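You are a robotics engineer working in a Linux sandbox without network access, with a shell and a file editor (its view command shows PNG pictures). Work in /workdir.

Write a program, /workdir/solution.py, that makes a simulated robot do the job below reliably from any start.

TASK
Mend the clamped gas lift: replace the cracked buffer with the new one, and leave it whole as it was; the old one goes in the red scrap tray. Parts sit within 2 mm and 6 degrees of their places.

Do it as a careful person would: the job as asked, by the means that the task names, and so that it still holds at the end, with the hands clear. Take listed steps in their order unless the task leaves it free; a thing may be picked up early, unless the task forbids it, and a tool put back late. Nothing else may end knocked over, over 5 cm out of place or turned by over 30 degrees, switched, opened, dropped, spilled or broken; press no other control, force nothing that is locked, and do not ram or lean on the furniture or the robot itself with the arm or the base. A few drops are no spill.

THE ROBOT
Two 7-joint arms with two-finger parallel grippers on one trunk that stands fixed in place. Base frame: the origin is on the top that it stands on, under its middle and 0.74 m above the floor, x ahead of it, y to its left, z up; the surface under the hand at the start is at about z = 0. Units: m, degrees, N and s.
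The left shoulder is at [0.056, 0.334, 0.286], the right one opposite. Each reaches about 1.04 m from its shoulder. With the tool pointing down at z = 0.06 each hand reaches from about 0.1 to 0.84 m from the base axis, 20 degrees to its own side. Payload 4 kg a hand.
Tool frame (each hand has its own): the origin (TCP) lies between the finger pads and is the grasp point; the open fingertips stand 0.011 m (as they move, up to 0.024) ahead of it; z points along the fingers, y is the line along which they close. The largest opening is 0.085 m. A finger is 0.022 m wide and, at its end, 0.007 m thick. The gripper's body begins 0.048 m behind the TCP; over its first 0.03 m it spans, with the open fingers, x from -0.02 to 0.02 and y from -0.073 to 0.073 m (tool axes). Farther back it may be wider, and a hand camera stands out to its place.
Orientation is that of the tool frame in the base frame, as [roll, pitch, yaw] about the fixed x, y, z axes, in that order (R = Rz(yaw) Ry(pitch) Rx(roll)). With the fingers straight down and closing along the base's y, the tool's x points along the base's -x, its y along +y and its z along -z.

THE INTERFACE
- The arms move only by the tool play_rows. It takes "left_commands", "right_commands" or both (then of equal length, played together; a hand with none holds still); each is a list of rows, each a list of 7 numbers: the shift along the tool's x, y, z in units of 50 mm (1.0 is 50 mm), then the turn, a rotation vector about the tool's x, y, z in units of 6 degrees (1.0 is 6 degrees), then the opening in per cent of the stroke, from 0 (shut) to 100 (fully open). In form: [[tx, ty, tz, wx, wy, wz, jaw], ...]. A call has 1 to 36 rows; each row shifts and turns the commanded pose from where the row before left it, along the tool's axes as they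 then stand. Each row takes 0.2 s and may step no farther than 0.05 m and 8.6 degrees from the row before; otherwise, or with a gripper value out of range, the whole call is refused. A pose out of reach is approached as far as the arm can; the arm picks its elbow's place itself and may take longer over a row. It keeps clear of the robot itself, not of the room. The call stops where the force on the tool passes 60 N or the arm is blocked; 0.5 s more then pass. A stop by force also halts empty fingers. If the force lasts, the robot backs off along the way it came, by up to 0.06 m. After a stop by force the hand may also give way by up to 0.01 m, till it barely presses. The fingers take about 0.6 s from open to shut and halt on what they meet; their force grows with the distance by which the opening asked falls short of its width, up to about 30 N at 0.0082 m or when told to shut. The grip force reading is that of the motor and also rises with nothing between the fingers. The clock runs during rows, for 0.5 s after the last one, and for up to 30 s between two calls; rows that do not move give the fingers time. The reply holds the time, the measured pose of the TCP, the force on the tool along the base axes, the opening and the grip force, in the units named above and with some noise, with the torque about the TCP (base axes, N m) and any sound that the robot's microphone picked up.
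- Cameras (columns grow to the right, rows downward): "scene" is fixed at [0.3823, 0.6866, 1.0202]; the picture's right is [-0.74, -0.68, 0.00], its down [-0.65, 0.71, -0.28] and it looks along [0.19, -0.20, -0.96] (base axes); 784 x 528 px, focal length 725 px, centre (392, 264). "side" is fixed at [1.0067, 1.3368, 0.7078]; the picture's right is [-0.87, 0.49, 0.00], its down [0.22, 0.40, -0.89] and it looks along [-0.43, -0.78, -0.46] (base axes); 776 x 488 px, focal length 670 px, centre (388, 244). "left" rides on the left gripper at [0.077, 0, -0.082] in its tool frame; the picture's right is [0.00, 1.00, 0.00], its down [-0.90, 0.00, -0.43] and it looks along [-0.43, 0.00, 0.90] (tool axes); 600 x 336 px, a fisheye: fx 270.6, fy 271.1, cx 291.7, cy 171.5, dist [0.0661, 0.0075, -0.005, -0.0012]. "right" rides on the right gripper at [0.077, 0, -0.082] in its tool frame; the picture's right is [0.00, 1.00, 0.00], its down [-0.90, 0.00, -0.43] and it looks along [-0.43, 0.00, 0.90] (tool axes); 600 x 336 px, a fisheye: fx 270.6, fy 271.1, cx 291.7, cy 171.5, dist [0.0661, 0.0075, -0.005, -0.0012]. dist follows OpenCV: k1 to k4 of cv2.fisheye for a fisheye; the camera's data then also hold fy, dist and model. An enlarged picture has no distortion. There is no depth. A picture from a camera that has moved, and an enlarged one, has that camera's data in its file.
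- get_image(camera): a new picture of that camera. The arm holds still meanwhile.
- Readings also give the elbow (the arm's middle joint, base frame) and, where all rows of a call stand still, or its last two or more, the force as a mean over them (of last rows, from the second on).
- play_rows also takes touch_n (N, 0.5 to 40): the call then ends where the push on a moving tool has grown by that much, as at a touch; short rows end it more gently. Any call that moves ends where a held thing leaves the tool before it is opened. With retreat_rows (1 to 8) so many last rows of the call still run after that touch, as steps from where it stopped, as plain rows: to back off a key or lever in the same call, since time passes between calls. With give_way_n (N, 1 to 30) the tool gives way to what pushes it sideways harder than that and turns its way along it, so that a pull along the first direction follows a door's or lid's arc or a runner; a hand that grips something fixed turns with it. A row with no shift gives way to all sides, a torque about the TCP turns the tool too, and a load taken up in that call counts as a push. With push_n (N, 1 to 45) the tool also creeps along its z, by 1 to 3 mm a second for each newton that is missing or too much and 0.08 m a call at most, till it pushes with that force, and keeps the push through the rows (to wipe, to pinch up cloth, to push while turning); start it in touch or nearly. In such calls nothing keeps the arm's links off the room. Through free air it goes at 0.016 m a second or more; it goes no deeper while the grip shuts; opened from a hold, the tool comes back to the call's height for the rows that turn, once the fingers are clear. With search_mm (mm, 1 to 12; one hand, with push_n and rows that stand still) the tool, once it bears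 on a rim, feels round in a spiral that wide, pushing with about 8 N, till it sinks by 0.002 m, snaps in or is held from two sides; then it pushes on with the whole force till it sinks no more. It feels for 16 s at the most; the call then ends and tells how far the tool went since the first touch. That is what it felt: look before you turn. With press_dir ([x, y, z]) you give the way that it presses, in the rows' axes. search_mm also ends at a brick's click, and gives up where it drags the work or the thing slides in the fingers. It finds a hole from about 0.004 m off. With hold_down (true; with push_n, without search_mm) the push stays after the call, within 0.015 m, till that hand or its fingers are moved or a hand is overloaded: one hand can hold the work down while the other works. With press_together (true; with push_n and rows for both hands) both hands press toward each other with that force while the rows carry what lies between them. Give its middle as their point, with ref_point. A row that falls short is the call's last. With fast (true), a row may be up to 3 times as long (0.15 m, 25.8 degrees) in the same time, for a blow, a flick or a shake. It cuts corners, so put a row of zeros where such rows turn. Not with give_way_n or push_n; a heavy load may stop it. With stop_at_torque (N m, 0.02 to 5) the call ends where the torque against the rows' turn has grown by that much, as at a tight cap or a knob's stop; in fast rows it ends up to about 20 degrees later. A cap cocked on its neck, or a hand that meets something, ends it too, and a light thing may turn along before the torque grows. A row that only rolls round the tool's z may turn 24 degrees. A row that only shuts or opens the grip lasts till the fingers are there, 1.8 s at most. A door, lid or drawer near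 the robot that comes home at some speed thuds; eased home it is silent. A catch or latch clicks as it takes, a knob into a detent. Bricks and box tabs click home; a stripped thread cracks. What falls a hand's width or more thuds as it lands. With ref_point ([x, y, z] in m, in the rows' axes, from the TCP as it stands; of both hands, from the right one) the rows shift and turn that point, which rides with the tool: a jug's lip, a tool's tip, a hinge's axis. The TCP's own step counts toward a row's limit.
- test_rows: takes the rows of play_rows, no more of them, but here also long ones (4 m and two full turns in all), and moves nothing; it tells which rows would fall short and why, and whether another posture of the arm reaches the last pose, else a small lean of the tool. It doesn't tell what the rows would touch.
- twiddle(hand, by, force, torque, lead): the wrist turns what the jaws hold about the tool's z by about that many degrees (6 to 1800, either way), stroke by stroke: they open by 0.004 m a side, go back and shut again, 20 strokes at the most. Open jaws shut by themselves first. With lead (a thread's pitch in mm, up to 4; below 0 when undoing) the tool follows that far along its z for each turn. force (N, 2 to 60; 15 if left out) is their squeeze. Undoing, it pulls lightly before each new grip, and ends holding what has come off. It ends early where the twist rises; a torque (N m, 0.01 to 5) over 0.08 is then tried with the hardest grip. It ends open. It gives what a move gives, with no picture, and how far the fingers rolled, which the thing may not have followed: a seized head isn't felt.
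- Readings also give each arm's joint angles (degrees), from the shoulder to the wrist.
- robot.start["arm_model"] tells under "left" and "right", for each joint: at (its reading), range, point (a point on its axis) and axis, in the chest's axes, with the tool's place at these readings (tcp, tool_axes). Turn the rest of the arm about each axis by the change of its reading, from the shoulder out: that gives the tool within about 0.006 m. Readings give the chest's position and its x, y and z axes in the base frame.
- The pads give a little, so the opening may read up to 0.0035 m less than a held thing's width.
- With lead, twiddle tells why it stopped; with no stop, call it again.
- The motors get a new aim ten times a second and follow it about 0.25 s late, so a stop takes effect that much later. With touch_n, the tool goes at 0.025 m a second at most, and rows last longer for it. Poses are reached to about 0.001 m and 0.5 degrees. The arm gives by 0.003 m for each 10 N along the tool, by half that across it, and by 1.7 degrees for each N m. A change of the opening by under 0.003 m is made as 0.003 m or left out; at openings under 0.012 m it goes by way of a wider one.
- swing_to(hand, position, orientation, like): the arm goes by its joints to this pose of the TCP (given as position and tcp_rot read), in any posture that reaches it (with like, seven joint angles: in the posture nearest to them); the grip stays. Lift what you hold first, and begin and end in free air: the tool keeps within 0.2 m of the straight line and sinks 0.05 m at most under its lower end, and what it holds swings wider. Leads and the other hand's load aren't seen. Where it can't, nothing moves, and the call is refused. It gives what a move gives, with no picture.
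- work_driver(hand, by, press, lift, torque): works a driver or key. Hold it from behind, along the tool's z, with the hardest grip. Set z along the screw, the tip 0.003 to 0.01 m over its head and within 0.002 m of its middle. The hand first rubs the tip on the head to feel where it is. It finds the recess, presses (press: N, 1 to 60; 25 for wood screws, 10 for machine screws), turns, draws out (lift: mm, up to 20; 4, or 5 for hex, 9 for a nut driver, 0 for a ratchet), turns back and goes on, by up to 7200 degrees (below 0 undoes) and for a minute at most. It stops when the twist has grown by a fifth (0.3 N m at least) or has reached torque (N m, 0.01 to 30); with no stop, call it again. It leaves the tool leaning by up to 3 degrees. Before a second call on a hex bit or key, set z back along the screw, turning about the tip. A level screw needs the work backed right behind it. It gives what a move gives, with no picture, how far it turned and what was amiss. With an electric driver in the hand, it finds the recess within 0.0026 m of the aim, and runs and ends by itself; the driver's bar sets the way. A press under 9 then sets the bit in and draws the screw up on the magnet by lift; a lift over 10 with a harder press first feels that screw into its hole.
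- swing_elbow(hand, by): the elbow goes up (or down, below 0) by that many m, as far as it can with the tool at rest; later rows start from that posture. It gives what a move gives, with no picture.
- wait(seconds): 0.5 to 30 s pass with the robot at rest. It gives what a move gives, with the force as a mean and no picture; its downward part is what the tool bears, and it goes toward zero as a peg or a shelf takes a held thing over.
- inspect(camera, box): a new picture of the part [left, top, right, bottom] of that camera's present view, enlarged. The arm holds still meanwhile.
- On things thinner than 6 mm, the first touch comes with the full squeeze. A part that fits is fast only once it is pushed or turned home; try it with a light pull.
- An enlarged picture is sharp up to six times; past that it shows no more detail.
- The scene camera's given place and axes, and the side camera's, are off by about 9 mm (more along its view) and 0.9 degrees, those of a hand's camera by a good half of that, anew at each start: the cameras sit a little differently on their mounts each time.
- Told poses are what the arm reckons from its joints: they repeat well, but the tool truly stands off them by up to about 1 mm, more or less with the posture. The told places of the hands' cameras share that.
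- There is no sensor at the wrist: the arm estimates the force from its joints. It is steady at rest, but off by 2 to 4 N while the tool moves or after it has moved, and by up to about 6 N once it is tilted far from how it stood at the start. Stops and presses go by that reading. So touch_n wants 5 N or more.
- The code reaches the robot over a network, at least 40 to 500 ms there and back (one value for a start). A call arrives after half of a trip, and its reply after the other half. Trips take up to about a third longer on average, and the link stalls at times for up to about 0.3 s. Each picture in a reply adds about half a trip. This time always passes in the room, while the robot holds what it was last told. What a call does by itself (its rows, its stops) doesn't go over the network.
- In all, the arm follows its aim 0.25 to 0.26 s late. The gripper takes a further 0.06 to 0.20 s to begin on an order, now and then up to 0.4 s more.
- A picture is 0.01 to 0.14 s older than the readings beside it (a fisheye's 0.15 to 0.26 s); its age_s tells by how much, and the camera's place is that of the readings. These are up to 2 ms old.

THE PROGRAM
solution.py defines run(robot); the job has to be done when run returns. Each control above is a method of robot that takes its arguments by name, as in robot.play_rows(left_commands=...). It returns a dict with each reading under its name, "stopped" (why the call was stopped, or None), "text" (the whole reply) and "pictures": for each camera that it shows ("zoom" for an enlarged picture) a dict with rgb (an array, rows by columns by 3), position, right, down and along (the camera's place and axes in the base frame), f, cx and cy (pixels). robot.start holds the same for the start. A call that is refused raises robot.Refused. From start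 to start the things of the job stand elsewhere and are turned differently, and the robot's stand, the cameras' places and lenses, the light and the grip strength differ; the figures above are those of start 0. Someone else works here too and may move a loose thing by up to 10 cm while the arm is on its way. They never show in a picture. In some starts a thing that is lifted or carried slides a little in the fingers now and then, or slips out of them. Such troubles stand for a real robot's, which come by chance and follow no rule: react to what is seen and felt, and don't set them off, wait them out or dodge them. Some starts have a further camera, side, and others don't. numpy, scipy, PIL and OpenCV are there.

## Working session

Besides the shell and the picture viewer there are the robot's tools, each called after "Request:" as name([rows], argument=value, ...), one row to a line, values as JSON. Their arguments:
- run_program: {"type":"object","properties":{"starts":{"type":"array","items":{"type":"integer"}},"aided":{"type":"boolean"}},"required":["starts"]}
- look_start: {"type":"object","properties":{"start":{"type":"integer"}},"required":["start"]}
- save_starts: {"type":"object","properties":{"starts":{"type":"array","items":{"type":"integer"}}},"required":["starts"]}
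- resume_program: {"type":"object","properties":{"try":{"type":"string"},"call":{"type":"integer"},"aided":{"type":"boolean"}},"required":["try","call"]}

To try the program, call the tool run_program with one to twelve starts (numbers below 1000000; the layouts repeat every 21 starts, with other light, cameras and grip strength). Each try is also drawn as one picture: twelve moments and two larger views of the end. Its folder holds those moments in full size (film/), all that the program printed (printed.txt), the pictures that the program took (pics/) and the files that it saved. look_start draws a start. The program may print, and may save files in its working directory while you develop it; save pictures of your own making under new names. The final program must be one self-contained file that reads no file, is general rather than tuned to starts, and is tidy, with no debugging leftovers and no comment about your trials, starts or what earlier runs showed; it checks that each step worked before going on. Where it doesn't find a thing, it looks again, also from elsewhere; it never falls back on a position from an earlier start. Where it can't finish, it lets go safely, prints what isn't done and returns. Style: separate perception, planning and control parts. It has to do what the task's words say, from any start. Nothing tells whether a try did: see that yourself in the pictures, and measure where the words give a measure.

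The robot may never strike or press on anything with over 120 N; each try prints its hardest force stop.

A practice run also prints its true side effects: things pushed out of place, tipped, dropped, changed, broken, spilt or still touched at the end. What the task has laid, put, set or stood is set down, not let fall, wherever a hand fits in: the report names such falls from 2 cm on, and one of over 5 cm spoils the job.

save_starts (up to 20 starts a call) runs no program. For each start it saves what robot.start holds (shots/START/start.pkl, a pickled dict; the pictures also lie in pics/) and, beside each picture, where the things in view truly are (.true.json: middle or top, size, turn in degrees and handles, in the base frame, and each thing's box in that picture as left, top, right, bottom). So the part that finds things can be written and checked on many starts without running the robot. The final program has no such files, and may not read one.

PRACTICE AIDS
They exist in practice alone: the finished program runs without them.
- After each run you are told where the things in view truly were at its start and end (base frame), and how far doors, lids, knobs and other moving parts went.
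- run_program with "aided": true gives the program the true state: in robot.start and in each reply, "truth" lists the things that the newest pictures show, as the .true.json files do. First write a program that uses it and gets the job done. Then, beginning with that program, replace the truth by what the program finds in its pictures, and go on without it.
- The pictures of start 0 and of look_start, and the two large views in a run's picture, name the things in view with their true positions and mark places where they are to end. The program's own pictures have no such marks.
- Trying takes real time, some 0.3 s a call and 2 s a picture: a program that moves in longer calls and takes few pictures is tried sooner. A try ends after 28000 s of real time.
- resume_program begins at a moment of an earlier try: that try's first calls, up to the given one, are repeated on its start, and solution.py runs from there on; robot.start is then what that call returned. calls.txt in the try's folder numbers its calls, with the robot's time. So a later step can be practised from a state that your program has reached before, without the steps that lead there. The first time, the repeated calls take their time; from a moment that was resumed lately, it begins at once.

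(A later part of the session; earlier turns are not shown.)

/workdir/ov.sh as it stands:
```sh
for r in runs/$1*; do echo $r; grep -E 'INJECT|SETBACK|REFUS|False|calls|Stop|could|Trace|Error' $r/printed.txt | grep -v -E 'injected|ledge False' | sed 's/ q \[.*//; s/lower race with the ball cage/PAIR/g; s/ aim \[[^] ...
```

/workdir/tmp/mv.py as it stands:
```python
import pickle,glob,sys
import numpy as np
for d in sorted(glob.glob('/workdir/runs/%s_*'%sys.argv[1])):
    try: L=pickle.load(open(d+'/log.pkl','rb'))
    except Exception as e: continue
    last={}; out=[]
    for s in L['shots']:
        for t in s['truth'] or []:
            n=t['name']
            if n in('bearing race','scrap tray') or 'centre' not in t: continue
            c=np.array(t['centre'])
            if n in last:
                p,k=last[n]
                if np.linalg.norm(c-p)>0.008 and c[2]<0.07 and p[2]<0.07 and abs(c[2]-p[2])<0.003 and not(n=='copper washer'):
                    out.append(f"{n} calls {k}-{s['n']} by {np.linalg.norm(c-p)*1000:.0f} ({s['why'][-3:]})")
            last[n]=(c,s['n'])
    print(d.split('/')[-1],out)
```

Request:
run_program(starts=[100,101,102,103,105,106,107,108,109,110,111,112], aided=true)

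```text
start 100: the program ran to its end; ended at 530 s after 316 calls; force stops 0; side effects: none; picture: runs/060_start100/film.png
truly, at the start (base frame, m): new buffer middle [0.615, 0.599, 0.008], turned -61.0 degrees; outer sleeve middle [0.673, 0.473, 0.094], turned -135.0 degrees; copper washer middle [0.673, 0.473, 0.153], turned -135.0 degrees; retaining cap middle [0.673, 0.473, 0.163], turned -135.0 degrees; scrap tray top [0.504, 0.351, 0.004], turned 63.0 degrees; red scrap tray middle [0.504, 0.351, 0.013], turned 63.0 degrees; leaflet middle [0.659, 0.225, 0.133], turned -130.0 degrees
truly, at the end (base frame, m): new buffer middle [0.672, 0.473, 0.123], turned -76.0 degrees; outer sleeve middle [0.672, 0.473, 0.094], turned -135.0 degrees; copper washer middle [0.672, 0.473, 0.153], turned 91.0 degrees; retaining cap middle [0.673, 0.473, 0.163], turned 133.0 degrees; cracked buffer middle [0.504, 0.348, 0.012], turned 64.0 degrees; scrap tray top [0.504, 0.351, 0.004], turned 63.0 degrees; red scrap tray middle [0.504, 0.351, 0.013], turned 63.0 degrees; leaflet middle [0.659, 0.225, 0.133], turned -130.0 degrees

start 101: the program ran to its end; ended at 542 s after 301 calls; force stops 0; side effects: none; picture: runs/060_start101/film.png
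truly, at the start (base frame, m): new buffer middle [0.592, 0.596, 0.008], turned 101.0 degrees; outer sleeve middle [0.708, 0.508, 0.094], turned -135.0 degrees; copper washer middle [0.708, 0.508, 0.153], turned -135.0 degrees; retaining cap middle [0.708, 0.508, 0.163], turned -135.0 degrees; scrap tray top [0.594, 0.376, 0.004], turned -130.0 degrees; red scrap tray middle [0.594, 0.376, 0.013], turned -130.0 degrees
truly, at the end (base frame, m): new buffer middle [0.708, 0.508, 0.123], turned 91.0 degrees; outer sleeve middle [0.708, 0.508, 0.094], turned -136.0 degrees; copper washer middle [0.708, 0.508, 0.153], turned -133.0 degrees; retaining cap middle [0.708, 0.508, 0.163], turned 134.0 degrees; cracked buffer middle [0.596, 0.377, 0.012], turned -160.0 degrees; scrap tray top [0.595, 0.376, 0.004], turned -130.0 degrees; red scrap tray middle [0.595, 0.376, 0.013], turned -130.0 degrees; leaflet middle [0.756, 0.289, 0.133], turned -132.0 degrees

start 102: the program ran to its end; ended at 601 s after 311 calls; force stops 0; side effects: none; picture: runs/060_start102/film.png
truly, at the start (base frame, m): new buffer middle [0.661, 0.393, 0.008], turned -88.0 degrees; outer sleeve middle [0.708, 0.508, 0.094], turned -135.0 degrees; copper washer middle [0.708, 0.508, 0.153], turned -135.0 degrees; retaining cap middle [0.708, 0.508, 0.163], turned -135.0 degrees; scrap tray top [0.549, 0.509, 0.004], turned 153.0 degrees
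truly, at the end (base frame, m): new buffer middle [0.708, 0.508, 0.123], turned -47.0 degrees; outer sleeve middle [0.708, 0.509, 0.094], turned -141.0 degrees; copper washer middle [0.708, 0.508, 0.153], turned -133.0 degrees; retaining cap middle [0.708, 0.508, 0.163], turned -135.0 degrees; cracked buffer middle [0.552, 0.508, 0.012], turned 128.0 degrees; scrap tray top [0.549, 0.509, 0.004], turned 153.0 degrees; red scrap tray middle [0.549, 0.509, 0.013], turned 153.0 degrees; leaflet middle [0.76, 0.288, 0.133], turned -135.0 degrees

start 103: the program ran to its end; ended at 433 s after 303 calls; force stops 0; side effects: none; picture: runs/060_start103/film.png
truly, at the start (base frame, m): new buffer middle [0.571, 0.501, 0.008], turned 77.0 degrees; outer sleeve middle [0.708, 0.508, 0.094], turned -135.0 degrees; copper washer middle [0.708, 0.508, 0.153], turned -135.0 degrees; retaining cap middle [0.708, 0.508, 0.163], turned -135.0 degrees; scrap tray top [0.475, 0.346, 0.004], turned -135.0 degrees
truly, at the end (base frame, m): new buffer middle [0.708, 0.508, 0.123], turned 73.0 degrees; outer sleeve middle [0.708, 0.508, 0.094], turned -136.0 degrees; copper washer middle [0.708, 0.509, 0.153], turned -134.0 degrees; retaining cap middle [0.708, 0.508, 0.163], turned -121.0 degrees; cracked buffer middle [0.476, 0.345, 0.012], turned -148.0 degrees; scrap tray top [0.475, 0.346, 0.004], turned -135.0 degrees; red scrap tray middle [0.475, 0.346, 0.013], turned -135.0 degrees; leaflet middle [0.756, 0.281, 0.133], turned -134.0 degrees

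start 105: the program ran to its end; ended at 500 s after 305 calls; force stops 0; side effects: none; picture: runs/060_start105/film.png
truly, at the start (base frame, m): new buffer middle [0.555, 0.419, 0.008], turned 96.0 degrees; outer sleeve middle [0.708, 0.508, 0.094], turned -135.0 degrees; copper washer middle [0.708, 0.508, 0.153], turned -135.0 degrees; retaining cap middle [0.708, 0.508, 0.163], turned -135.0 degrees; scrap tray top [0.606, 0.536, 0.004], turned -151.0 degrees
truly, at the end (base frame, m): new buffer middle [0.708, 0.509, 0.123], turned 115.0 degrees; outer sleeve middle [0.708, 0.508, 0.094], turned -135.0 degrees; copper washer middle [0.708, 0.508, 0.153], turned 48.0 degrees; retaining cap middle [0.708, 0.508, 0.163], turned -121.0 degrees; cracked buffer middle [0.606, 0.534, 0.012], turned 170.0 degrees; scrap tray top [0.606, 0.536, 0.004], turned -151.0 degrees; red scrap tray middle [0.606, 0.536, 0.013], turned -151.0 degrees; leaflet middle [0.712, 0.251, 0.133], turned -137.0 degrees

start 106: the program ran to its end; ended at 609 s after 313 calls; force stops 0; side effects: none; picture: runs/060_start106/film.png
truly, at the start (base frame, m): new buffer middle [0.617, 0.452, 0.008], turned -166.0 degrees; outer sleeve middle [0.708, 0.508, 0.094], turned -135.0 degrees; copper washer middle [0.708, 0.508, 0.153], turned -135.0 degrees; retaining cap middle [0.708, 0.508, 0.163], turned -135.0 degrees; scrap tray top [0.47, 0.406, 0.004], turned 114.0 degrees
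truly, at the end (base frame, m): new buffer middle [0.708, 0.509, 0.123], turned -74.0 degrees; outer sleeve middle [0.709, 0.508, 0.094], turned -136.0 degrees; copper washer middle [0.708, 0.509, 0.153], turned -119.0 degrees; retaining cap middle [0.708, 0.508, 0.163], turned 135.0 degrees; cracked buffer middle [0.471, 0.407, 0.012], turned 86.0 degrees; scrap tray top [0.47, 0.406, 0.004], turned 114.0 degrees; red scrap tray middle [0.47, 0.406, 0.013], turned 114.0 degrees; leaflet middle [0.684, 0.235, 0.133], turned -130.0 degrees

start 107: the program ran to its end; ended at 494 s after 319 calls; force stops 0; side effects: none; picture: runs/060_start107/film.png
truly, at the start (base frame, m): new buffer middle [0.615, 0.541, 0.008], turned 100.0 degrees; outer sleeve middle [0.708, 0.508, 0.094], turned -135.0 degrees; copper washer middle [0.708, 0.508, 0.153], turned -135.0 degrees; retaining cap middle [0.708, 0.508, 0.163], turned -135.0 degrees; scrap tray top [0.505, 0.464, 0.004], turned 50.0 degrees; red scrap tray middle [0.505, 0.464, 0.013], turned 50.0 degrees
truly, at the end (base frame, m): new buffer middle [0.708, 0.508, 0.123], turned 169.0 degrees; outer sleeve middle [0.709, 0.508, 0.094], turned -136.0 degrees; copper washer middle [0.708, 0.509, 0.153], turned 151.0 degrees; retaining cap middle [0.708, 0.508, 0.163], turned -135.0 degrees; cracked buffer middle [0.506, 0.462, 0.012], turned -149.0 degrees; scrap tray top [0.505, 0.464, 0.004], turned 50.0 degrees; red scrap tray middle [0.505, 0.464, 0.013], turned 50.0 degrees; leaflet middle [0.688, 0.262, 0.133], turned -132.0 degrees

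start 108: the program ran to its end; ended at 533 s after 302 calls; force stops 0; side effects: none; picture: runs/060_start108/film.png
truly, at the start (base frame, m): new buffer middle [0.567, 0.5, 0.008], turned 52.0 degrees; outer sleeve middle [0.708, 0.508, 0.094], turned -135.0 degrees; copper washer middle [0.708, 0.508, 0.153], turned -135.0 degrees; retaining cap middle [0.708, 0.508, 0.163], turned -135.0 degrees; scrap tray top [0.475, 0.346, 0.004], turned -135.0 degrees; red scrap tray middle [0.475, 0.346, 0.013], turned -135.0 degrees
truly, at the end (base frame, m): new buffer middle [0.708, 0.508, 0.123], turned 51.0 degrees; outer sleeve middle [0.707, 0.509, 0.094], turned -136.0 degrees; copper washer middle [0.708, 0.509, 0.153], turned -133.0 degrees; retaining cap middle [0.708, 0.508, 0.163], turned -135.0 degrees; cracked buffer middle [0.476, 0.345, 0.012], turned -163.0 degrees; scrap tray top [0.475, 0.346, 0.004], turned -135.0 degrees; red scrap tray middle [0.475, 0.346, 0.013], turned -135.0 degrees; leaflet middle [0.715, 0.305, 0.133], turned -137.0 degrees

start 109: the program ran to its end; ended at 559 s after 317 calls; force stops 0; side effects: none; picture: runs/060_start109/film.png
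truly, at the start (base frame, m): new buffer middle [0.596, 0.522, 0.008], turned 144.0 degrees; outer sleeve middle [0.673, 0.473, 0.094], turned -135.0 degrees; copper washer middle [0.673, 0.473, 0.153], turned -135.0 degrees; retaining cap middle [0.673, 0.473, 0.163], turned -135.0 degrees; scrap tray top [0.438, 0.391, 0.004], turned -153.0 degrees; leaflet middle [0.641, 0.214, 0.133], turned -139.0 degrees; red scrap tray middle [0.438, 0.391, 0.013], turned -153.0 degrees
truly, at the end (base frame, m): new buffer middle [0.672, 0.473, 0.123], turned 33.0 degrees; outer sleeve middle [0.673, 0.473, 0.094], turned -136.0 degrees; copper washer middle [0.673, 0.473, 0.153], turned 121.0 degrees; retaining cap middle [0.673, 0.473, 0.163], turned -122.0 degrees; cracked buffer middle [0.438, 0.393, 0.012], turned -168.0 degrees; scrap tray top [0.438, 0.391, 0.004], turned -153.0 degrees; red scrap tray middle [0.438, 0.391, 0.013], turned -153.0 degrees; leaflet middle [0.641, 0.214, 0.133], turned -139.0 degrees

start 110: the program ran to its end; ended at 612 s after 309 calls; force stops 0; side effects: none; picture: runs/060_start110/film.png
truly, at the start (base frame, m): new buffer middle [0.48, 0.482, 0.008], turned 168.0 degrees; outer sleeve middle [0.708, 0.508, 0.094], turned -135.0 degrees; copper washer middle [0.708, 0.508, 0.153], turned -135.0 degrees; retaining cap middle [0.708, 0.508, 0.163], turned -135.0 degrees; scrap tray top [0.582, 0.401, 0.004], turned -130.0 degrees; red scrap tray middle [0.582, 0.401, 0.013], turned -130.0 degrees; leaflet middle [0.686, 0.275, 0.133], turned -135.0 degrees
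truly, at the end (base frame, m): new buffer middle [0.708, 0.509, 0.123], turned 28.0 degrees; outer sleeve middle [0.707, 0.508, 0.094], turned -136.0 degrees; copper washer middle [0.708, 0.508, 0.153], turned 61.0 degrees; retaining cap middle [0.708, 0.508, 0.163], turned 135.0 degrees; cracked buffer middle [0.582, 0.4, 0.012], turned -158.0 degrees; scrap tray top [0.582, 0.401, 0.004], turned -130.0 degrees; red scrap tray middle [0.582, 0.401, 0.013], turned -130.0 degrees; leaflet middle [0.686, 0.275, 0.133], turned -135.0 degrees

start 111: the program ran to its end; ended at 455 s after 308 calls; force stops 0; side effects: none; picture: runs/060_start111/film.png
truly, at the start (base frame, m): new buffer middle [0.645, 0.654, 0.008], turned 101.0 degrees; outer sleeve middle [0.708, 0.508, 0.094], turned -135.0 degrees; copper washer middle [0.708, 0.508, 0.153], turned -135.0 degrees; retaining cap middle [0.708, 0.508, 0.163], turned -135.0 degrees; scrap tray top [0.475, 0.346, 0.004], turned -135.0 degrees; red scrap tray middle [0.475, 0.346, 0.013], turned -135.0 degrees
truly, at the end (base frame, m): new buffer middle [0.708, 0.509, 0.123], turned -166.0 degrees; outer sleeve middle [0.707, 0.508, 0.094], turned -136.0 degrees; copper washer middle [0.708, 0.509, 0.153], turned -134.0 degrees; retaining cap middle [0.708, 0.508, 0.163], turned -120.0 degrees; cracked buffer middle [0.475, 0.344, 0.012], turned -163.0 degrees; scrap tray top [0.475, 0.346, 0.004], turned -135.0 degrees; red scrap tray middle [0.475, 0.346, 0.013], turned -135.0 degrees; leaflet middle [0.727, 0.285, 0.133], turned -132.0 degrees

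start 112: the program ran to its end; ended at 483 s after 290 calls; force stops 0; side effects: none; picture: runs/060_start112/film.png
truly, at the start (base frame, m): new buffer middle [0.55, 0.52, 0.008], turned -170.0 degrees; outer sleeve middle [0.708, 0.508, 0.094], turned -135.0 degrees; copper washer middle [0.708, 0.508, 0.153], turned -135.0 degrees; retaining cap middle [0.708, 0.508, 0.163], turned -135.0 degrees; scrap tray top [0.475, 0.346, 0.004], turned -135.0 degrees; red scrap tray middle [0.475, 0.346, 0.013], turned -135.0 degrees; leaflet middle [0.701, 0.256, 0.133], turned -135.0 degrees
truly, at the end (base frame, m): new buffer middle [0.708, 0.509, 0.123], turned -175.0 degrees; outer sleeve middle [0.707, 0.508, 0.094], turned -135.0 degrees; copper washer middle [0.708, 0.509, 0.153], turned -135.0 degrees; retaining cap middle [0.67, 0.436, 0.007], turned -122.0 degrees; cracked buffer middle [0.476, 0.344, 0.012], turned -149.0 degrees; scrap tray top [0.475, 0.346, 0.004], turned -135.0 degrees; red scrap tray middle [0.475, 0.346, 0.013], turned -135.0 degrees; leaflet middle [0.701, 0.256, 0.133], turned -135.0 degrees
```

```bash
cd /workdir; sh ov.sh 060 150 8; python3 tmp/mv.py 060 | grep -v '\[\]'
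```

```text
runs/060_start100
calls 316 pics 64 cpu 17 real 788
runs/060_start101
calls 301 pics 63 cpu 18 real 783
runs/060_start102
calls 311 pics 64 cpu 18 real 856
runs/060_start103
calls 303 pics 63 cpu 17 real 674
runs/060_start105
calls 305 pics 63 cpu 16 real 723
runs/060_start106
calls 313 pics 64 cpu 19 real 864
runs/060_start107
calls 319 pics 64 cpu 17 real 747
runs/060_start108
calls 302 pics 63 cpu 17 real 778
runs/060_start109
calls 317 pics 64 cpu 17 real 807
runs/060_start110
calls 309 pics 63 cpu 21 real 856
runs/060_start111
[92] SETBACK in move : it left the fingers p [707.9 508.5 191.1] w 0.0208
calls 308 pics 64 cpu 17 real 702
runs/060_start112
[281] SETBACK in close_on : the fingers didn't close on the cap p [610.2 405.   28.8] w 0.0281
Stopped: the hand can't get at the cap. Not done: fit the cap; press the cap home; check the scrap tray.
calls 290 pics 65 cpu 16 real 722
060_start112 ["retaining cap calls 277-284 by 68 (['locate', 'search_poses', 'survey'])"]
```

```bash
cd /workdir; ls; cat build.sh; wc -l dev/p*.py dev/hooks.py; cat dev/p1_model.py
```

```text
build.sh
dev
exp.py
geo.py
kin.py
last.sh
lib0.py
lib1.py
maps.py
mnt.py
mont.py
ov.sh
pics
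runs
shots
show.sh
solution.py
start0
tmp
cd /workdir; cat dev/p1_model.py dev/p2_perception.py dev/p3_planning.py dev/p4_control.py dev/p5_job.py > dev/core.py
if [ "$1" = final ]; then cp dev/core.py solution.py; else cat dev/core.py dev/hooks.py $1 > solution.py; fi
python3 -c "import ast;ast.parse(open('solution.py').read())"; python3 -m pyflakes dev/core.py 2>/dev/null; wc -l dev/core.py
  269 dev/p1_model.py
  319 dev/p2_perception.py
  121 dev/p3_planning.py
  197 dev/p4_control.py
  629 dev/p5_job.py
   75 dev/hooks.py
 1610 total
"""Mend the clamped gas lift with the left arm.

The lift is taken apart from the top and each part is stood on a free place of
the bench. The cracked buffer goes into the scrap tray, the new one onto the
rod, the other parts follow in reverse order, and the cap is pressed home.
All places are found in pictures. Lengths are in m and angles in degrees.
"""
from contextlib import suppress
from dataclasses import dataclass

import cv2
import numpy as np
from scipy.optimize import least_squares
from scipy.spatial.transform import Rotation

MM = 0.001
UP = np.array([0.0, 0.0, 1.0])


class Failure(Exception):
    """A step can't be finished."""


class Setback(Failure):
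    """A step went wrong in a way that a new attempt may mend."""


class Missing(Failure):
    """A part is nowhere to be seen."""


# =============================================================================
# Model: the shapes of the hand and of the parts
# =============================================================================

SHOULDER = np.array([0.056, 0.334, 0.286])
UPPER_ARM, FOREARM, WRIST_TO_TCP = 0.421, 0.314, 0.31
FULL_OPENING = 0.085
SHUT_FINGERTIP = 0.0232


def facing(yaw, lean=0.0):
    """Tool axes with the fingers down, their tips leaning towards `yaw`, the camera behind."""
    turn = Rotation.from_euler("yz", [-lean, yaw], degrees=True)
    return turn.as_matrix() @ np.diag([-1.0, 1.0, -1.0])


def fingertip(opening):
    """How far the fingertips stand ahead of the TCP at this opening."""
    return np.sqrt(0.0575 ** 2 - (opening / 2 - 0.0055) ** 2) - 0.033


def hand_boxes(opening):
    """The hand as boxes in the tool frame: x from, x to, |y| from, |y| to, foremost z."""
    half = opening / 2
    return np.array([
        [-0.011, 0.011, half, half + 0.010, fingertip(opening)],  # fingertips
        [-0.012, 0.012, 0.0, half + 0.017, 0.002],                # pads
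        [-0.020, 0.020, 0.0, half + 0.036, -0.016],               # knuckles
        [-0.020, 0.020, 0.0, 0.073, -0.045],                      # body
        [-0.080, 0.040, 0.0, 0.045, -0.050],                      # palm and cable box
        [0.040, 0.105, 0.0, 0.035, -0.060],                       # camera
    ])


def flat_distance(a, b):
    """Distance seen from above."""
    return np.linalg.norm(np.asarray(a)[..., :2] - np.asarray(b)[:2], axis=-1)


def at_height(point, z):
    return np.array([point[0], point[1], z])


def circle(centre, radius, z, count=24):
    angle = np.linspace(0, 2 * np.pi, count, endpoint=False)
    return at_height(centre, z) + radius * np.column_stack([np.cos(angle), np.sin(angle), 0 * angle])


class Solid:
    """A body of revolution about z, from anticlockwise (radius, height) outlines in mm."""

    GRAIN = 0.1 * MM

    def __init__(self, *outlines):
        self.outlines = [np.array(outline, float) * MM for outline in outlines]
        self.radius, self.height = np.vstack(self.outlines).max(axis=0)
        section = np.zeros((int(self.height / self.GRAIN) + 5, int(self.radius / self.GRAIN) + 5), np.uint8)
        for outline in self.outlines:
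            cv2.fillPoly(section, [np.round(outline / self.GRAIN + [0, 2]).astype(np.int32)], 1)
        self.section = cv2.erode(section, np.ones((3, 3), np.uint8)).astype(bool)

    def top_face(self, origin):
        """Points that show the colour of its top."""
        radius = np.clip(0.0099, 0.79 * self.radius, 0.9 * self.radius)  # clear of the cage's balls
        return circle(origin, radius, origin[2] + 0.95 * self.height)

    def edges(self, eye, spacing):
        """Points on the creases and contours that show from `eye`, and their tangents."""
        pieces = []
        for outline in self.outlines:
            sides = np.roll(outline, -1, axis=0) - outline
            normals = sides[:, ::-1] * [1, -1] / np.linalg.norm(sides, axis=1)[:, None]
            for i, (radius, z) in enumerate(outline):
                if radius == 0:
                    continue
                points = circle((0, 0), radius, z, max(16, int(2 * np.pi * radius / spacing)))
                outward = points * [1, 1, 0] / radius
                sight = np.column_stack([outward @ eye - radius, np.full(len(points), eye[2] - z)])
                before, after = sight @ normals[i - 1] > 0, sight @ normals[i] > 0
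                crease = normals[i - 1] @ normals[i] < 0.8
                shows = before | after if crease else before != after
                pieces.append((points[shows], np.cross(UP, outward[shows])))
                if sides[i, 0] == 0 and sides[i, 1] > 4 * MM and np.hypot(*eye[:2]) > 1.2 * radius:
                    pieces += self._flanks(radius, z, z + sides[i, 1], eye, spacing)
        points, tangents = (np.vstack(column) for column in zip(*pieces))
        shows = ~self._hides(points, eye)
        return points[shows], tangents[shows]

    @staticmethod
    def _flanks(radius, bottom, top, eye, spacing):
        heights = np.arange(bottom, top, spacing)[:, None]
        spread = np.arccos(radius / np.hypot(*eye[:2]))
        angles = np.arctan2(eye[1], eye[0]) + np.array([-spread, spread])
        return [([radius * np.cos(a), radius * np.sin(a), 0] + heights * UP, np.tile(UP, (len(heights), 1)))
                for a in angles]

    def _hides(self, points, eye):
        sight = (eye - points) / np.linalg.norm(eye - points, axis=1)[:, None]
        path = points[:, None] + sight[:, None] * np.geomspace(0.3 * MM, 0.12, 60)[:, None]
        rows = np.clip(path[..., 2] / self.GRAIN + 2.5, 0, self.section.shape[0] - 1)
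        columns = np.minimum(np.hypot(path[..., 0], path[..., 1]) / self.GRAIN + 0.5, self.section.shape[1] - 1)
        return self.section[rows.astype(int), columns.astype(int)].any(axis=1)


def ring(inner, outer, bottom, top, bevel, inner_bevel):
    """Outline of a ring with bevelled edges."""
    return [(inner + inner_bevel, bottom), (outer - bevel, bottom), (outer, bottom + bevel),
            (outer, top - bevel), (outer - bevel, top), (inner + inner_bevel, top),
            (inner, top - inner_bevel), (inner, bottom + inner_bevel)]


CAP = Solid([(0, 0), (8.5, 0), (9, 0.5), (9, 10.4), (8.75, 10.8), (9, 10.8), (9, 12.5), (8.6, 13.3), (7.7, 13.9),
             (5.5, 14.8), (0, 14.8)])
WASHER = Solid(ring(4.4, 14, 0, 2.5, 0.4, 0.4))
SLEEVE = Solid([(15, 0), (24.3, 0), (25, 0.7), (25, 108.8), (9, 108.8), (9, 114.2), (8.3, 114.9),
                (5.1, 114.9), (4.4, 114.2), (4.4, 105), (15, 105)])
RACE = Solid(ring(4.35, 12.55, 0, 3.1, 0.5, 0.4))
CAGE = Solid(ring(4.4, 11.05, 1.0, 4.2, 0.5, 0.3))
LADEN_RACE = Solid(ring(4.35, 12.55, 0, 3.1, 0.5, 0.4), ring(4.4, 11.05, 4.1, 7.3, 0.5, 0.3))
BUFFER = Solid(ring(5.5, 12.05, 0, 15.3, 0.6, 0.9))

# Heights above the bench on the clamped lift.
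ROD_TOP = 0.163
CAP_TOP = 0.1701
CAP_TRAVEL = 0.0015  # a cap that isn't pressed home stands this much higher

STAND_PINCH = -0.005  # on its stand, a ring is taken with the fingertips this far past it

TRAY_SIZE = (0.12, 0.09)
TRAY_RIM = 0.025
TRAY_FLOOR = 0.004
TRAY_TONE = (1.05, -0.15, -0.8)


@dataclass(eq=False)
class Part:
    """A part of the lift: what it is like, how it is held and where it is."""

    name: str
    solid: Solid
    tone: tuple                   # its colour against the bench's, see `tones`
    seat: float                   # height of its underside on the lift
    pinch: float                  # height of the fingertips over its underside
    ledges: tuple = (ROD_TOP,)    # heights at which its underside can catch on the way down
    lean: float = 0.0             # lean of the hand that takes it
    soft: bool = False            # it squashes in the grip
    stand: "Part" = None          # a narrower part to rest it on, so that the fingers reach well round it
    on_rod: bool = True
    place: np.ndarray = None      # where it last stood when off the rod

    @property
    def width(self):
        return 2 * self.solid.radius

    @property
    def thin(self):
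        return self.solid.height < 0.008

    @property
    def levels(self):
        """The heights above the bench at which it may stand."""
        return [0.0] if self.stand is None else [0.0, self.stand.solid.height]

    @property
    def opening(self):
        """Opening with which the fingers come down round it."""
        return self.width + (0.020 if self.solid is SLEEVE else 0.010)

    @property
    def squeeze(self):
        """Opening with which it is held. A hard grip would squirt a thin part out."""
        return 0.83 * self.width if self.thin else 0.0


def lift_parts():
    """The parts of the lift from the top down, the new buffer, and two more ways to meet the ball cage.

    The cage tends to cling to the lower race, so the two are handled as one while they stay together.
    """
    steel, brass = (0.2, -0.28, 0.0), (0.38, -1.05, -0.35)
    cap = Part("cap", CAP, (1.1, -0.26, -0.95), 0.1553, 0.004)
    sleeve = Part("sleeve", SLEEVE, (0.17, -0.2, -1.25), 0.0367, 0.083, (ROD_TOP, 0.142, 0.115, 0.058), lean=15.0)
    new_buffer = Part("new buffer", BUFFER, (0.3, -1.33, 0.05), 0.115, 0.004, (ROD_TOP, 0.1307),
                      soft=True, on_rod=False)
    return [
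        cap,
        Part("copper washer", WASHER, (0.7, -0.75, -0.5), 0.1517, -0.004, stand=new_buffer),
        sleeve,
        Part("upper race", RACE, steel, 0.1389, -0.0035, stand=cap),
        Part("ball cage", CAGE, brass, 0.1338, 0.0006, stand=sleeve),
        Part("lower race", RACE, steel, 0.1307, -0.0025, stand=sleeve),
        Part("cracked buffer", BUFFER, (0.38, -0.33, -0.75), 0.115, 0.004),
        new_buffer,
        Part("lower race with the ball cage", LADEN_RACE, brass, 0.1307, -0.0025, stand=sleeve),
        Part("ball cage without its race", CAGE, brass, 0.1307, 0.0006, stand=sleeve, on_rod=False),
    ]


def outer_shape(parts):
    """The given parts as one solid, each on its seat."""
    return Solid(*[(outline + [0, part.seat]) / MM for part in parts for outline in part.solid.outlines])


@dataclass
class Tray:
    """Where the scrap tray stands."""

    middle: np.ndarray
    turn: float

    def outside(self, points):
        """How far points lie outside its rim, seen from above; negative within it."""
        cosine, sine = np.cos(np.radians(self.turn)), np.sin(np.radians(self.turn))
        local = (points[..., :2] - self.middle[:2]) @ np.array([[cosine, -sine], [sine, cosine]])
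        return (np.abs(local) - np.array(TRAY_SIZE) / 2).max(axis=-1)


@dataclass
class Grasp:
    """How a part lies in the fingers."""

    origin: np.ndarray  # the middle of its underside, in the tool frame
    lean: float         # lean of the hand at which it stands upright

    def tcp_for(self, place, yaw):
        """Where the TCP is when the part stands upright at `place`."""
        return place - facing(yaw, self.lean) @ self.origin


def planned_grasp(part, pinch, lean):
    """The grasp on a part's axis with the lowest corner of the fingertips `pinch` over its underside."""
    axes = facing(0, lean)
    slope = np.tan(np.radians(lean))
    corner = np.array([0.011, 0.0, fingertip(part.width)])
    ahead = min(max(0.011 - 0.02 * slope, 0.003), 0.25 * part.solid.height / max(slope, 1e-3))
    return Grasp(corner + axes.T @ [ahead, 0.0, -pinch], lean)
```

```bash
cd /workdir; cat dev/p3_planning.py; cat dev/p4_control.py
```

```text
# =============================================================================
# Planning: reach, room for the hand, places to stand parts on
# =============================================================================

TRAVEL = 0.207      # height of the TCP at which the fingers pass over everything
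SWING_SAG = 0.058   # the hand may sink this much while the arm changes its posture
AMPLE_ROOM = 0.012
LEANING_TURN = 1650  # lean times turn off the arm's plane, beyond which the wrist swings too wide


def bearing(place):
    return np.degrees(np.arctan2(place[1] - SHOULDER[1], place[0] - SHOULDER[0]))


def easy_yaw(place):
    """The yaw that keeps the camera on the robot's side and the wrist off its stop."""
    return bearing(place) - 22


def outward(place):
    return at_height(place - SHOULDER, 0.0) / flat_distance(place, SHOULDER)


def wrist_of(tcp, yaw, lean):
    return tcp - facing(yaw, lean)[:, 2] * WRIST_TO_TCP


def within_reach(tcp, yaw, lean):
    """The pose drawn back towards the shoulder as far as the arm's length asks."""
    tcp = np.array(tcp, float)
    while np.linalg.norm(wrist_of(tcp, yaw, lean) - SHOULDER) > UPPER_ARM + FOREARM - 0.012:
        tcp -= 0.002 * outward(tcp)
    return tcp


def comfortable(tcp, yaw, lean):
    """Whether the arm holds this pose with its elbow up, neither stretched nor folded, and its wrist bent."""
    span = wrist_of(tcp, yaw, lean) - SHOULDER
    length = np.linalg.norm(span)
    if not 0.30 < length < UPPER_ARM + FOREARM - 0.012:
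        return False
    dip = np.arccos((length ** 2 + FOREARM ** 2 - UPPER_ARM ** 2) / (2 * length * FOREARM))
    pitch = np.arcsin(span[2] / length) - dip
    ahead = outward(span + SHOULDER)
    forearm, fingers = np.cos(pitch) * ahead + np.sin(pitch) * UP, facing(yaw, lean)[:, 2]
    return forearm @ fingers < np.cos(np.radians(14)) and fingers @ ahead < forearm @ ahead


def room_for_hand(obstacles, tcp, yaw, lean, opening):
    """The hand's least distance from the obstacles' tops; negative where it would run into one."""
    if len(obstacles) == 0:
        return np.inf
    x, y, z = ((obstacles - tcp) @ facing(yaw, lean)).T[..., None]
    x_from, x_to, y_from, y_to, front = hand_boxes(opening).T
    gaps = np.stack([np.maximum(x_from - x, x - x_to), np.maximum(y_from - abs(y), abs(y) - y_to), z - front])
    return (np.linalg.norm(np.maximum(gaps, 0), axis=0) + np.minimum(gaps.max(axis=0), 0)).min()


def fits(obstacles, tcp, yaw, lean, opening):
    """Whether the hand can take this pose without winding up the wrist or touching anything."""
    return (easy_yaw(tcp) - 310 < yaw < easy_yaw(tcp) + 2 and comfortable(tcp, yaw, lean)
            and room_for_hand(obstacles, tcp, yaw, lean, opening) > -0.002)


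def plan_hand(obstacles, place, grasps, opening):
    """The grasp and yaw with which the hand fits best at a place. Returns them and the room left."""
    near = obstacles[flat_distance(obstacles, place) < 0.14]
    options = []
    for rank, grasp in enumerate(grasps):
        for turn in range(0, 310, 15):
            yaw = easy_yaw(place) - turn
            tcp = grasp.tcp_for(place, yaw)
            if abs((yaw - bearing(place)) * grasp.lean) < LEANING_TURN and comfortable(tcp, yaw, grasp.lean):
                room = min(room_for_hand(near, tcp, yaw, grasp.lean, opening), AMPLE_ROOM)
                options.append((room - 0.004 * rank - 4e-6 * turn, grasp, yaw, room))
                if room == AMPLE_ROOM:
                    break
    if not options:
        return None, None, -np.inf
    return max(options, key=lambda option: option[0])[1:]


def plan_parking(bench, obstacles, part, grasp, keep_from, other_hand):
    """A bare place to stand the part on, and the yaw for that.

    Places are the better, the more room they have, and the farther they are from the
    bench's edges and from the points in `keep_from`.
    """
    cells = bench.cells[::3, ::3]
    room = bench.distance_from(~bench.bare)[::3, ::3] - part.solid.radius
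    inland = bench.distance_from(bench.beyond())[::3, ::3]
    apart = np.min([flat_distance(cells, point) for point in keep_from], axis=0)
    radius = flat_distance(cells, SHOULDER)
    merit = (np.minimum(room, 0.034) + 0.3 * np.minimum(inland, 0.07) + 0.25 * np.minimum(apart, 0.14)
             - 0.1 * np.maximum(radius - 0.58, 0) + (-0.01 if part.solid is SLEEVE else 0.01) * radius)
    usable = (room > 0.008) & (radius > 0.37) & (radius < 0.68) & (flat_distance(cells, other_hand) > 0.23)
    plans = []
    for _ in range(25):
        if not usable.any():
            break
        place = cells[np.unravel_index(np.where(usable, merit, -1).argmax(), merit.shape)].copy()
        _, yaw, left = plan_hand(obstacles, place, [grasp], part.opening)
        plans.append((left, place, yaw))
        if left >= 0.7 * AMPLE_ROOM:
            break
        usable &= flat_distance(cells, place) > 0.02
    left, place, yaw = max(plans, key=lambda plan: plan[0], default=(-1, None, None))
    if left < 0:
        raise Failure(f"there is no free place for the {part.name}")
    return place, yaw


def lookouts(lift, around=None):
    """Poses (TCP, yaw) from which the bench shows, those over `around` first."""
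    ahead = outward(lift)
    poses = [] if around is None else [(at_height(around + shift * ahead, 0.26), 0) for shift in (0.04, -0.06)]
    poses += [(at_height(lift - back * ahead, z), turn)
              for turn in (0, 180, 90) for back, z in ((0.0, 0.24), (0.14, 0.32), (0.27, 0.32))]
    return [(within_reach(tcp, 0, 0), easy_yaw(tcp) - turn) for tcp, turn in poses]


# =============================================================================
# Control: the left arm, its fingers and its camera
# =============================================================================

class Dropped(Setback):
    """The load has left the fingers."""


class Arm:
    """Moves the left hand and keeps account of the pose that it is told to hold."""

    def __init__(self, robot):
        self.robot = robot
        self.reply = robot.start
        self.lens = robot.start["pictures"]["left"]
        self.opening = min(self.width, FULL_OPENING)
        self.load_width = None
        self._aim_where_it_is()

    @property
    def position(self):
        return np.array(self.reply["left_position"], float)

    @property
    def axes(self):
        return Rotation.from_euler("xyz", self.reply["left_tcp_rot"], degrees=True).as_matrix()

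    @property
    def width(self):
        return self.reply["left_gripper_width"]

    @property
    def loaded(self):
        return self.load_width is not None

    @property
    def push(self):
        """How hard the hand presses down."""
        return self.reply["left_force"][2]

    def heard(self, *sounds):
        lines = [line for line in self.reply["text"].splitlines() if line.startswith("heard")]
        return any(sound in line for sound in sounds for line in lines)

    def _aim_where_it_is(self):
        self.aim, self.aim_axes, self.drift = self.position, self.axes, np.zeros(3)
        across, fingers = self.aim_axes[:, 1], self.aim_axes[:, 2]
        yaw = np.degrees(np.arctan2(-across[0], across[1]))
        wound = bearing(self.aim) - 176 - self.reply["left_joint angles"][6]
        self.yaw = yaw + 360 * round((wound - yaw) / 360)
        self.lean = np.degrees(np.arcsin(fingers @ np.cross(across, UP)))

    def _play(self, rows, **options):
        """Play rows; tells whether they ran to their end."""
        for first in range(0, len(rows), 36):
            self.reply = self.robot.play_rows(left_commands=rows[first:first + 36], **options)
            if self.reply["stopped"]:
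                self._aim_where_it_is()
            if self.loaded and (not self.grips(self.load_width) or "left the tool" in (self.reply["stopped"] or "")):
                self.load_width = None
                raise Dropped("it left the fingers")
            if self.reply["stopped"]:
                return False
        return True

    def _row(self, shift=(0, 0, 0), turn=(0, 0, 0)):
        return [*(float(s) / 0.05 for s in shift), *(float(t) / 6 for t in turn), 100 * self.opening / FULL_OPENING]

    def move(self, position=None, yaw=None, lean=None, opening=None, step=0.04, rest=0, **options):
        """Move the aim along a straight line; tells whether nothing stopped it."""
        position = self.aim if position is None else np.array(position, float)
        start = np.array([self.yaw, self.lean])
        end = np.array([self.yaw if yaw is None else yaw, self.lean if lean is None else lean])
        self.opening = self.opening if opening is None else float(opening)
        mismatch = np.degrees(Rotation.from_matrix(self.aim_axes.T @ facing(*start)).magnitude())
        count = int(np.ceil(max(np.linalg.norm(position - self.aim) / step, np.linalg.norm(end - start) / 7, 1)))
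        targets = [facing(*start)] * int(mismatch > 1) + [facing(*angles) for angles in
                                                       np.linspace(start, end, count + 1)[1:]]
        rows, shift = [], (position - self.aim - self.drift) / len(targets)
        for target in targets:
            turn = Rotation.from_matrix(self.aim_axes.T @ target).as_rotvec(degrees=True)
            turn *= min(1, 8.4 / max(np.linalg.norm(turn), 1e-9))
            rows.append(self._row(self.aim_axes.T @ shift, turn))
            self.aim_axes = self.aim_axes @ Rotation.from_rotvec(turn, degrees=True).as_matrix()
        self.aim, self.drift, (self.yaw, self.lean) = position, np.zeros(3), end
        return self._play(rows + [self._row()] * rest, **options)

    def go(self, position, yaw=None, lean=None, opening=None, step=0.04, rest=0):
        """Move through free air and make sure of arriving. The next move makes up for half of what is left."""
        position = np.array(position, float)
        yaw, lean = self.yaw if yaw is None else yaw, self.lean if lean is None else lean
        for _ in range(3):
            if not self.move(position, yaw, lean, opening, step, rest):
                raise Setback("the arm was stopped on its way")
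            askew = Rotation.from_matrix(self.aim_axes.T @ self.axes).as_rotvec(degrees=True)
            if np.linalg.norm(self.position - position) < 3 * MM and np.linalg.norm(askew) < 0.8:
                self.drift = (self.position - position) / 2
                self.aim_axes = self.aim_axes @ Rotation.from_rotvec(askew / 2, degrees=True).as_matrix()
                return
            self._play([self._row()] * 2)
            self._aim_where_it_is()
        raise Setback("the arm doesn't get to where it should")

    def rise(self, z, step=0.04):
        """Go straight up to this height, or as near it as the arm reaches."""
        if self.aim[2] < z - MM:
            self.go(within_reach(at_height(self.aim, z), self.yaw, self.lean), step=step)

    def settle(self, target, tolerance):
        """Come down on a point until it is met within `tolerance`, per axis. Tells what error is left."""
        self.go(target + 0.007 * UP, step=0.006)
        allowance = -0.6 * self.drift
        for attempt in range(5):
            if attempt:
                self.move(target + allowance + 0.005 * UP, step=0.005)
            self.move(target + allowance, step=0.003, rest=1)
            error = target - self.position
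            if (np.abs(error) < tolerance).all():
                break
            allowance += np.clip(0.7 * error, -1.5 * MM, 1.5 * MM)
        return error

    def lower(self, z, step=0.004, **options):
        """Aim straight down for this height. Tells how far above it the hand stays."""
        self.move(at_height(self.aim, z), step=step, rest=1, **options)
        return self.position[2] - z

    def get_past(self, z, probe):
        """Aim gently `probe` below a height at which the load may catch; tells whether it got past."""
        if self.position[2] > z + 0.008:
            self.lower(z + 0.003, step=0.006)
        self.lower(z - probe, step=0.002)
        return self.position[2] < z - 1.3 * MM

    def feel_height(self, expected):
        """The TCP's height where the hand, coming down, rests lightly on something near `expected`."""
        for z in expected + np.arange(3, -12, -3) * MM:
            if self.lower(z, step=0.003) > 2.2 * MM:
                return self.position[2]
        raise Setback("the fingers feel nothing where they should")

    def grips(self, width):
        """Whether the fingers bear on something of about this width."""
        least = max(0.65 * width, self.opening + 0.7 * MM)
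        return least < self.width < width + 0.6 * MM and self.reply["left_grasp_force"] > 1.2

    def grip(self, width, opening):
        """Close to this opening; tells whether something of that width is held."""
        self.opening = opening
        self._play([self._row()] * 6)
        self.load_width = width if self.grips(width) else None
        return self.loaded

    def release(self, opening):
        self.load_width = None
        self.opening = float(opening)
        self._play([self._row()] * 3)

    def swing(self, position, yaw, lean, joints):
        """Rise, and go over a position in the posture nearest to these joint angles."""
        z = self.aim[2] + SWING_SAG
        if not self.move(within_reach(at_height(self.aim, z), self.yaw, self.lean), step=0.02):
            raise Setback("the arm was stopped on its way")
        position = within_reach(at_height(position, z), yaw, lean)
        angles = Rotation.from_matrix(facing(yaw, lean)).as_euler("xyz", degrees=True)
        try:
            self.reply = self.robot.swing_to(hand="left", position=[float(v) for v in position],
                                             orientation=[float(v) for v in angles],
                                             like=[float(v) for v in joints])
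        except self.robot.Refused as refusal:
            raise Setback("the arm can't change its posture here") from refusal
        if self.reply["stopped"]:
            self._aim_where_it_is()
            raise Setback("the arm was stopped while changing its posture")
        self.aim, self.aim_axes, self.drift = position, facing(yaw, lean), np.zeros(3)
        self.yaw, self.lean = yaw, lean

    def regain_posture(self):
        """Bring elbow and wrist back to the middle of their ranges if they have strayed."""
        joints = self.reply["left_joint angles"]
        if abs(joints[2]) > 30 or joints[3] < 12 or abs(joints[4]) > 80 or joints[5] > 110:
            heading, yaw = bearing(self.aim), easy_yaw(self.aim)
            self.swing(self.aim, yaw, self.lean, [-heading, 45, 0, 70, 0, 65, heading - 176 - yaw])

    def wide_shot(self):
        return Shot(self.robot.get_image(camera="left")["pictures"]["left"], self.position)

    def close_shot(self, mount, points):
        """An enlarged picture that takes in these points."""
        view = View(self.lens, self.position + self.axes @ mount.offset, self.axes @ mount.axes)
        pixels = view.project(points)
        side = np.clip(np.ptp(pixels, axis=0).max(), 100, view.size.min() - 2)
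        corner = np.clip((pixels.min(axis=0) + pixels.max(axis=0) - side) / 2, 0, view.size - side - 1)
        box = [int(v) for v in (*corner, *(corner + side))]
        return Shot(self.robot.inspect(camera="left", box=box)["pictures"]["zoom"], self.position)
```

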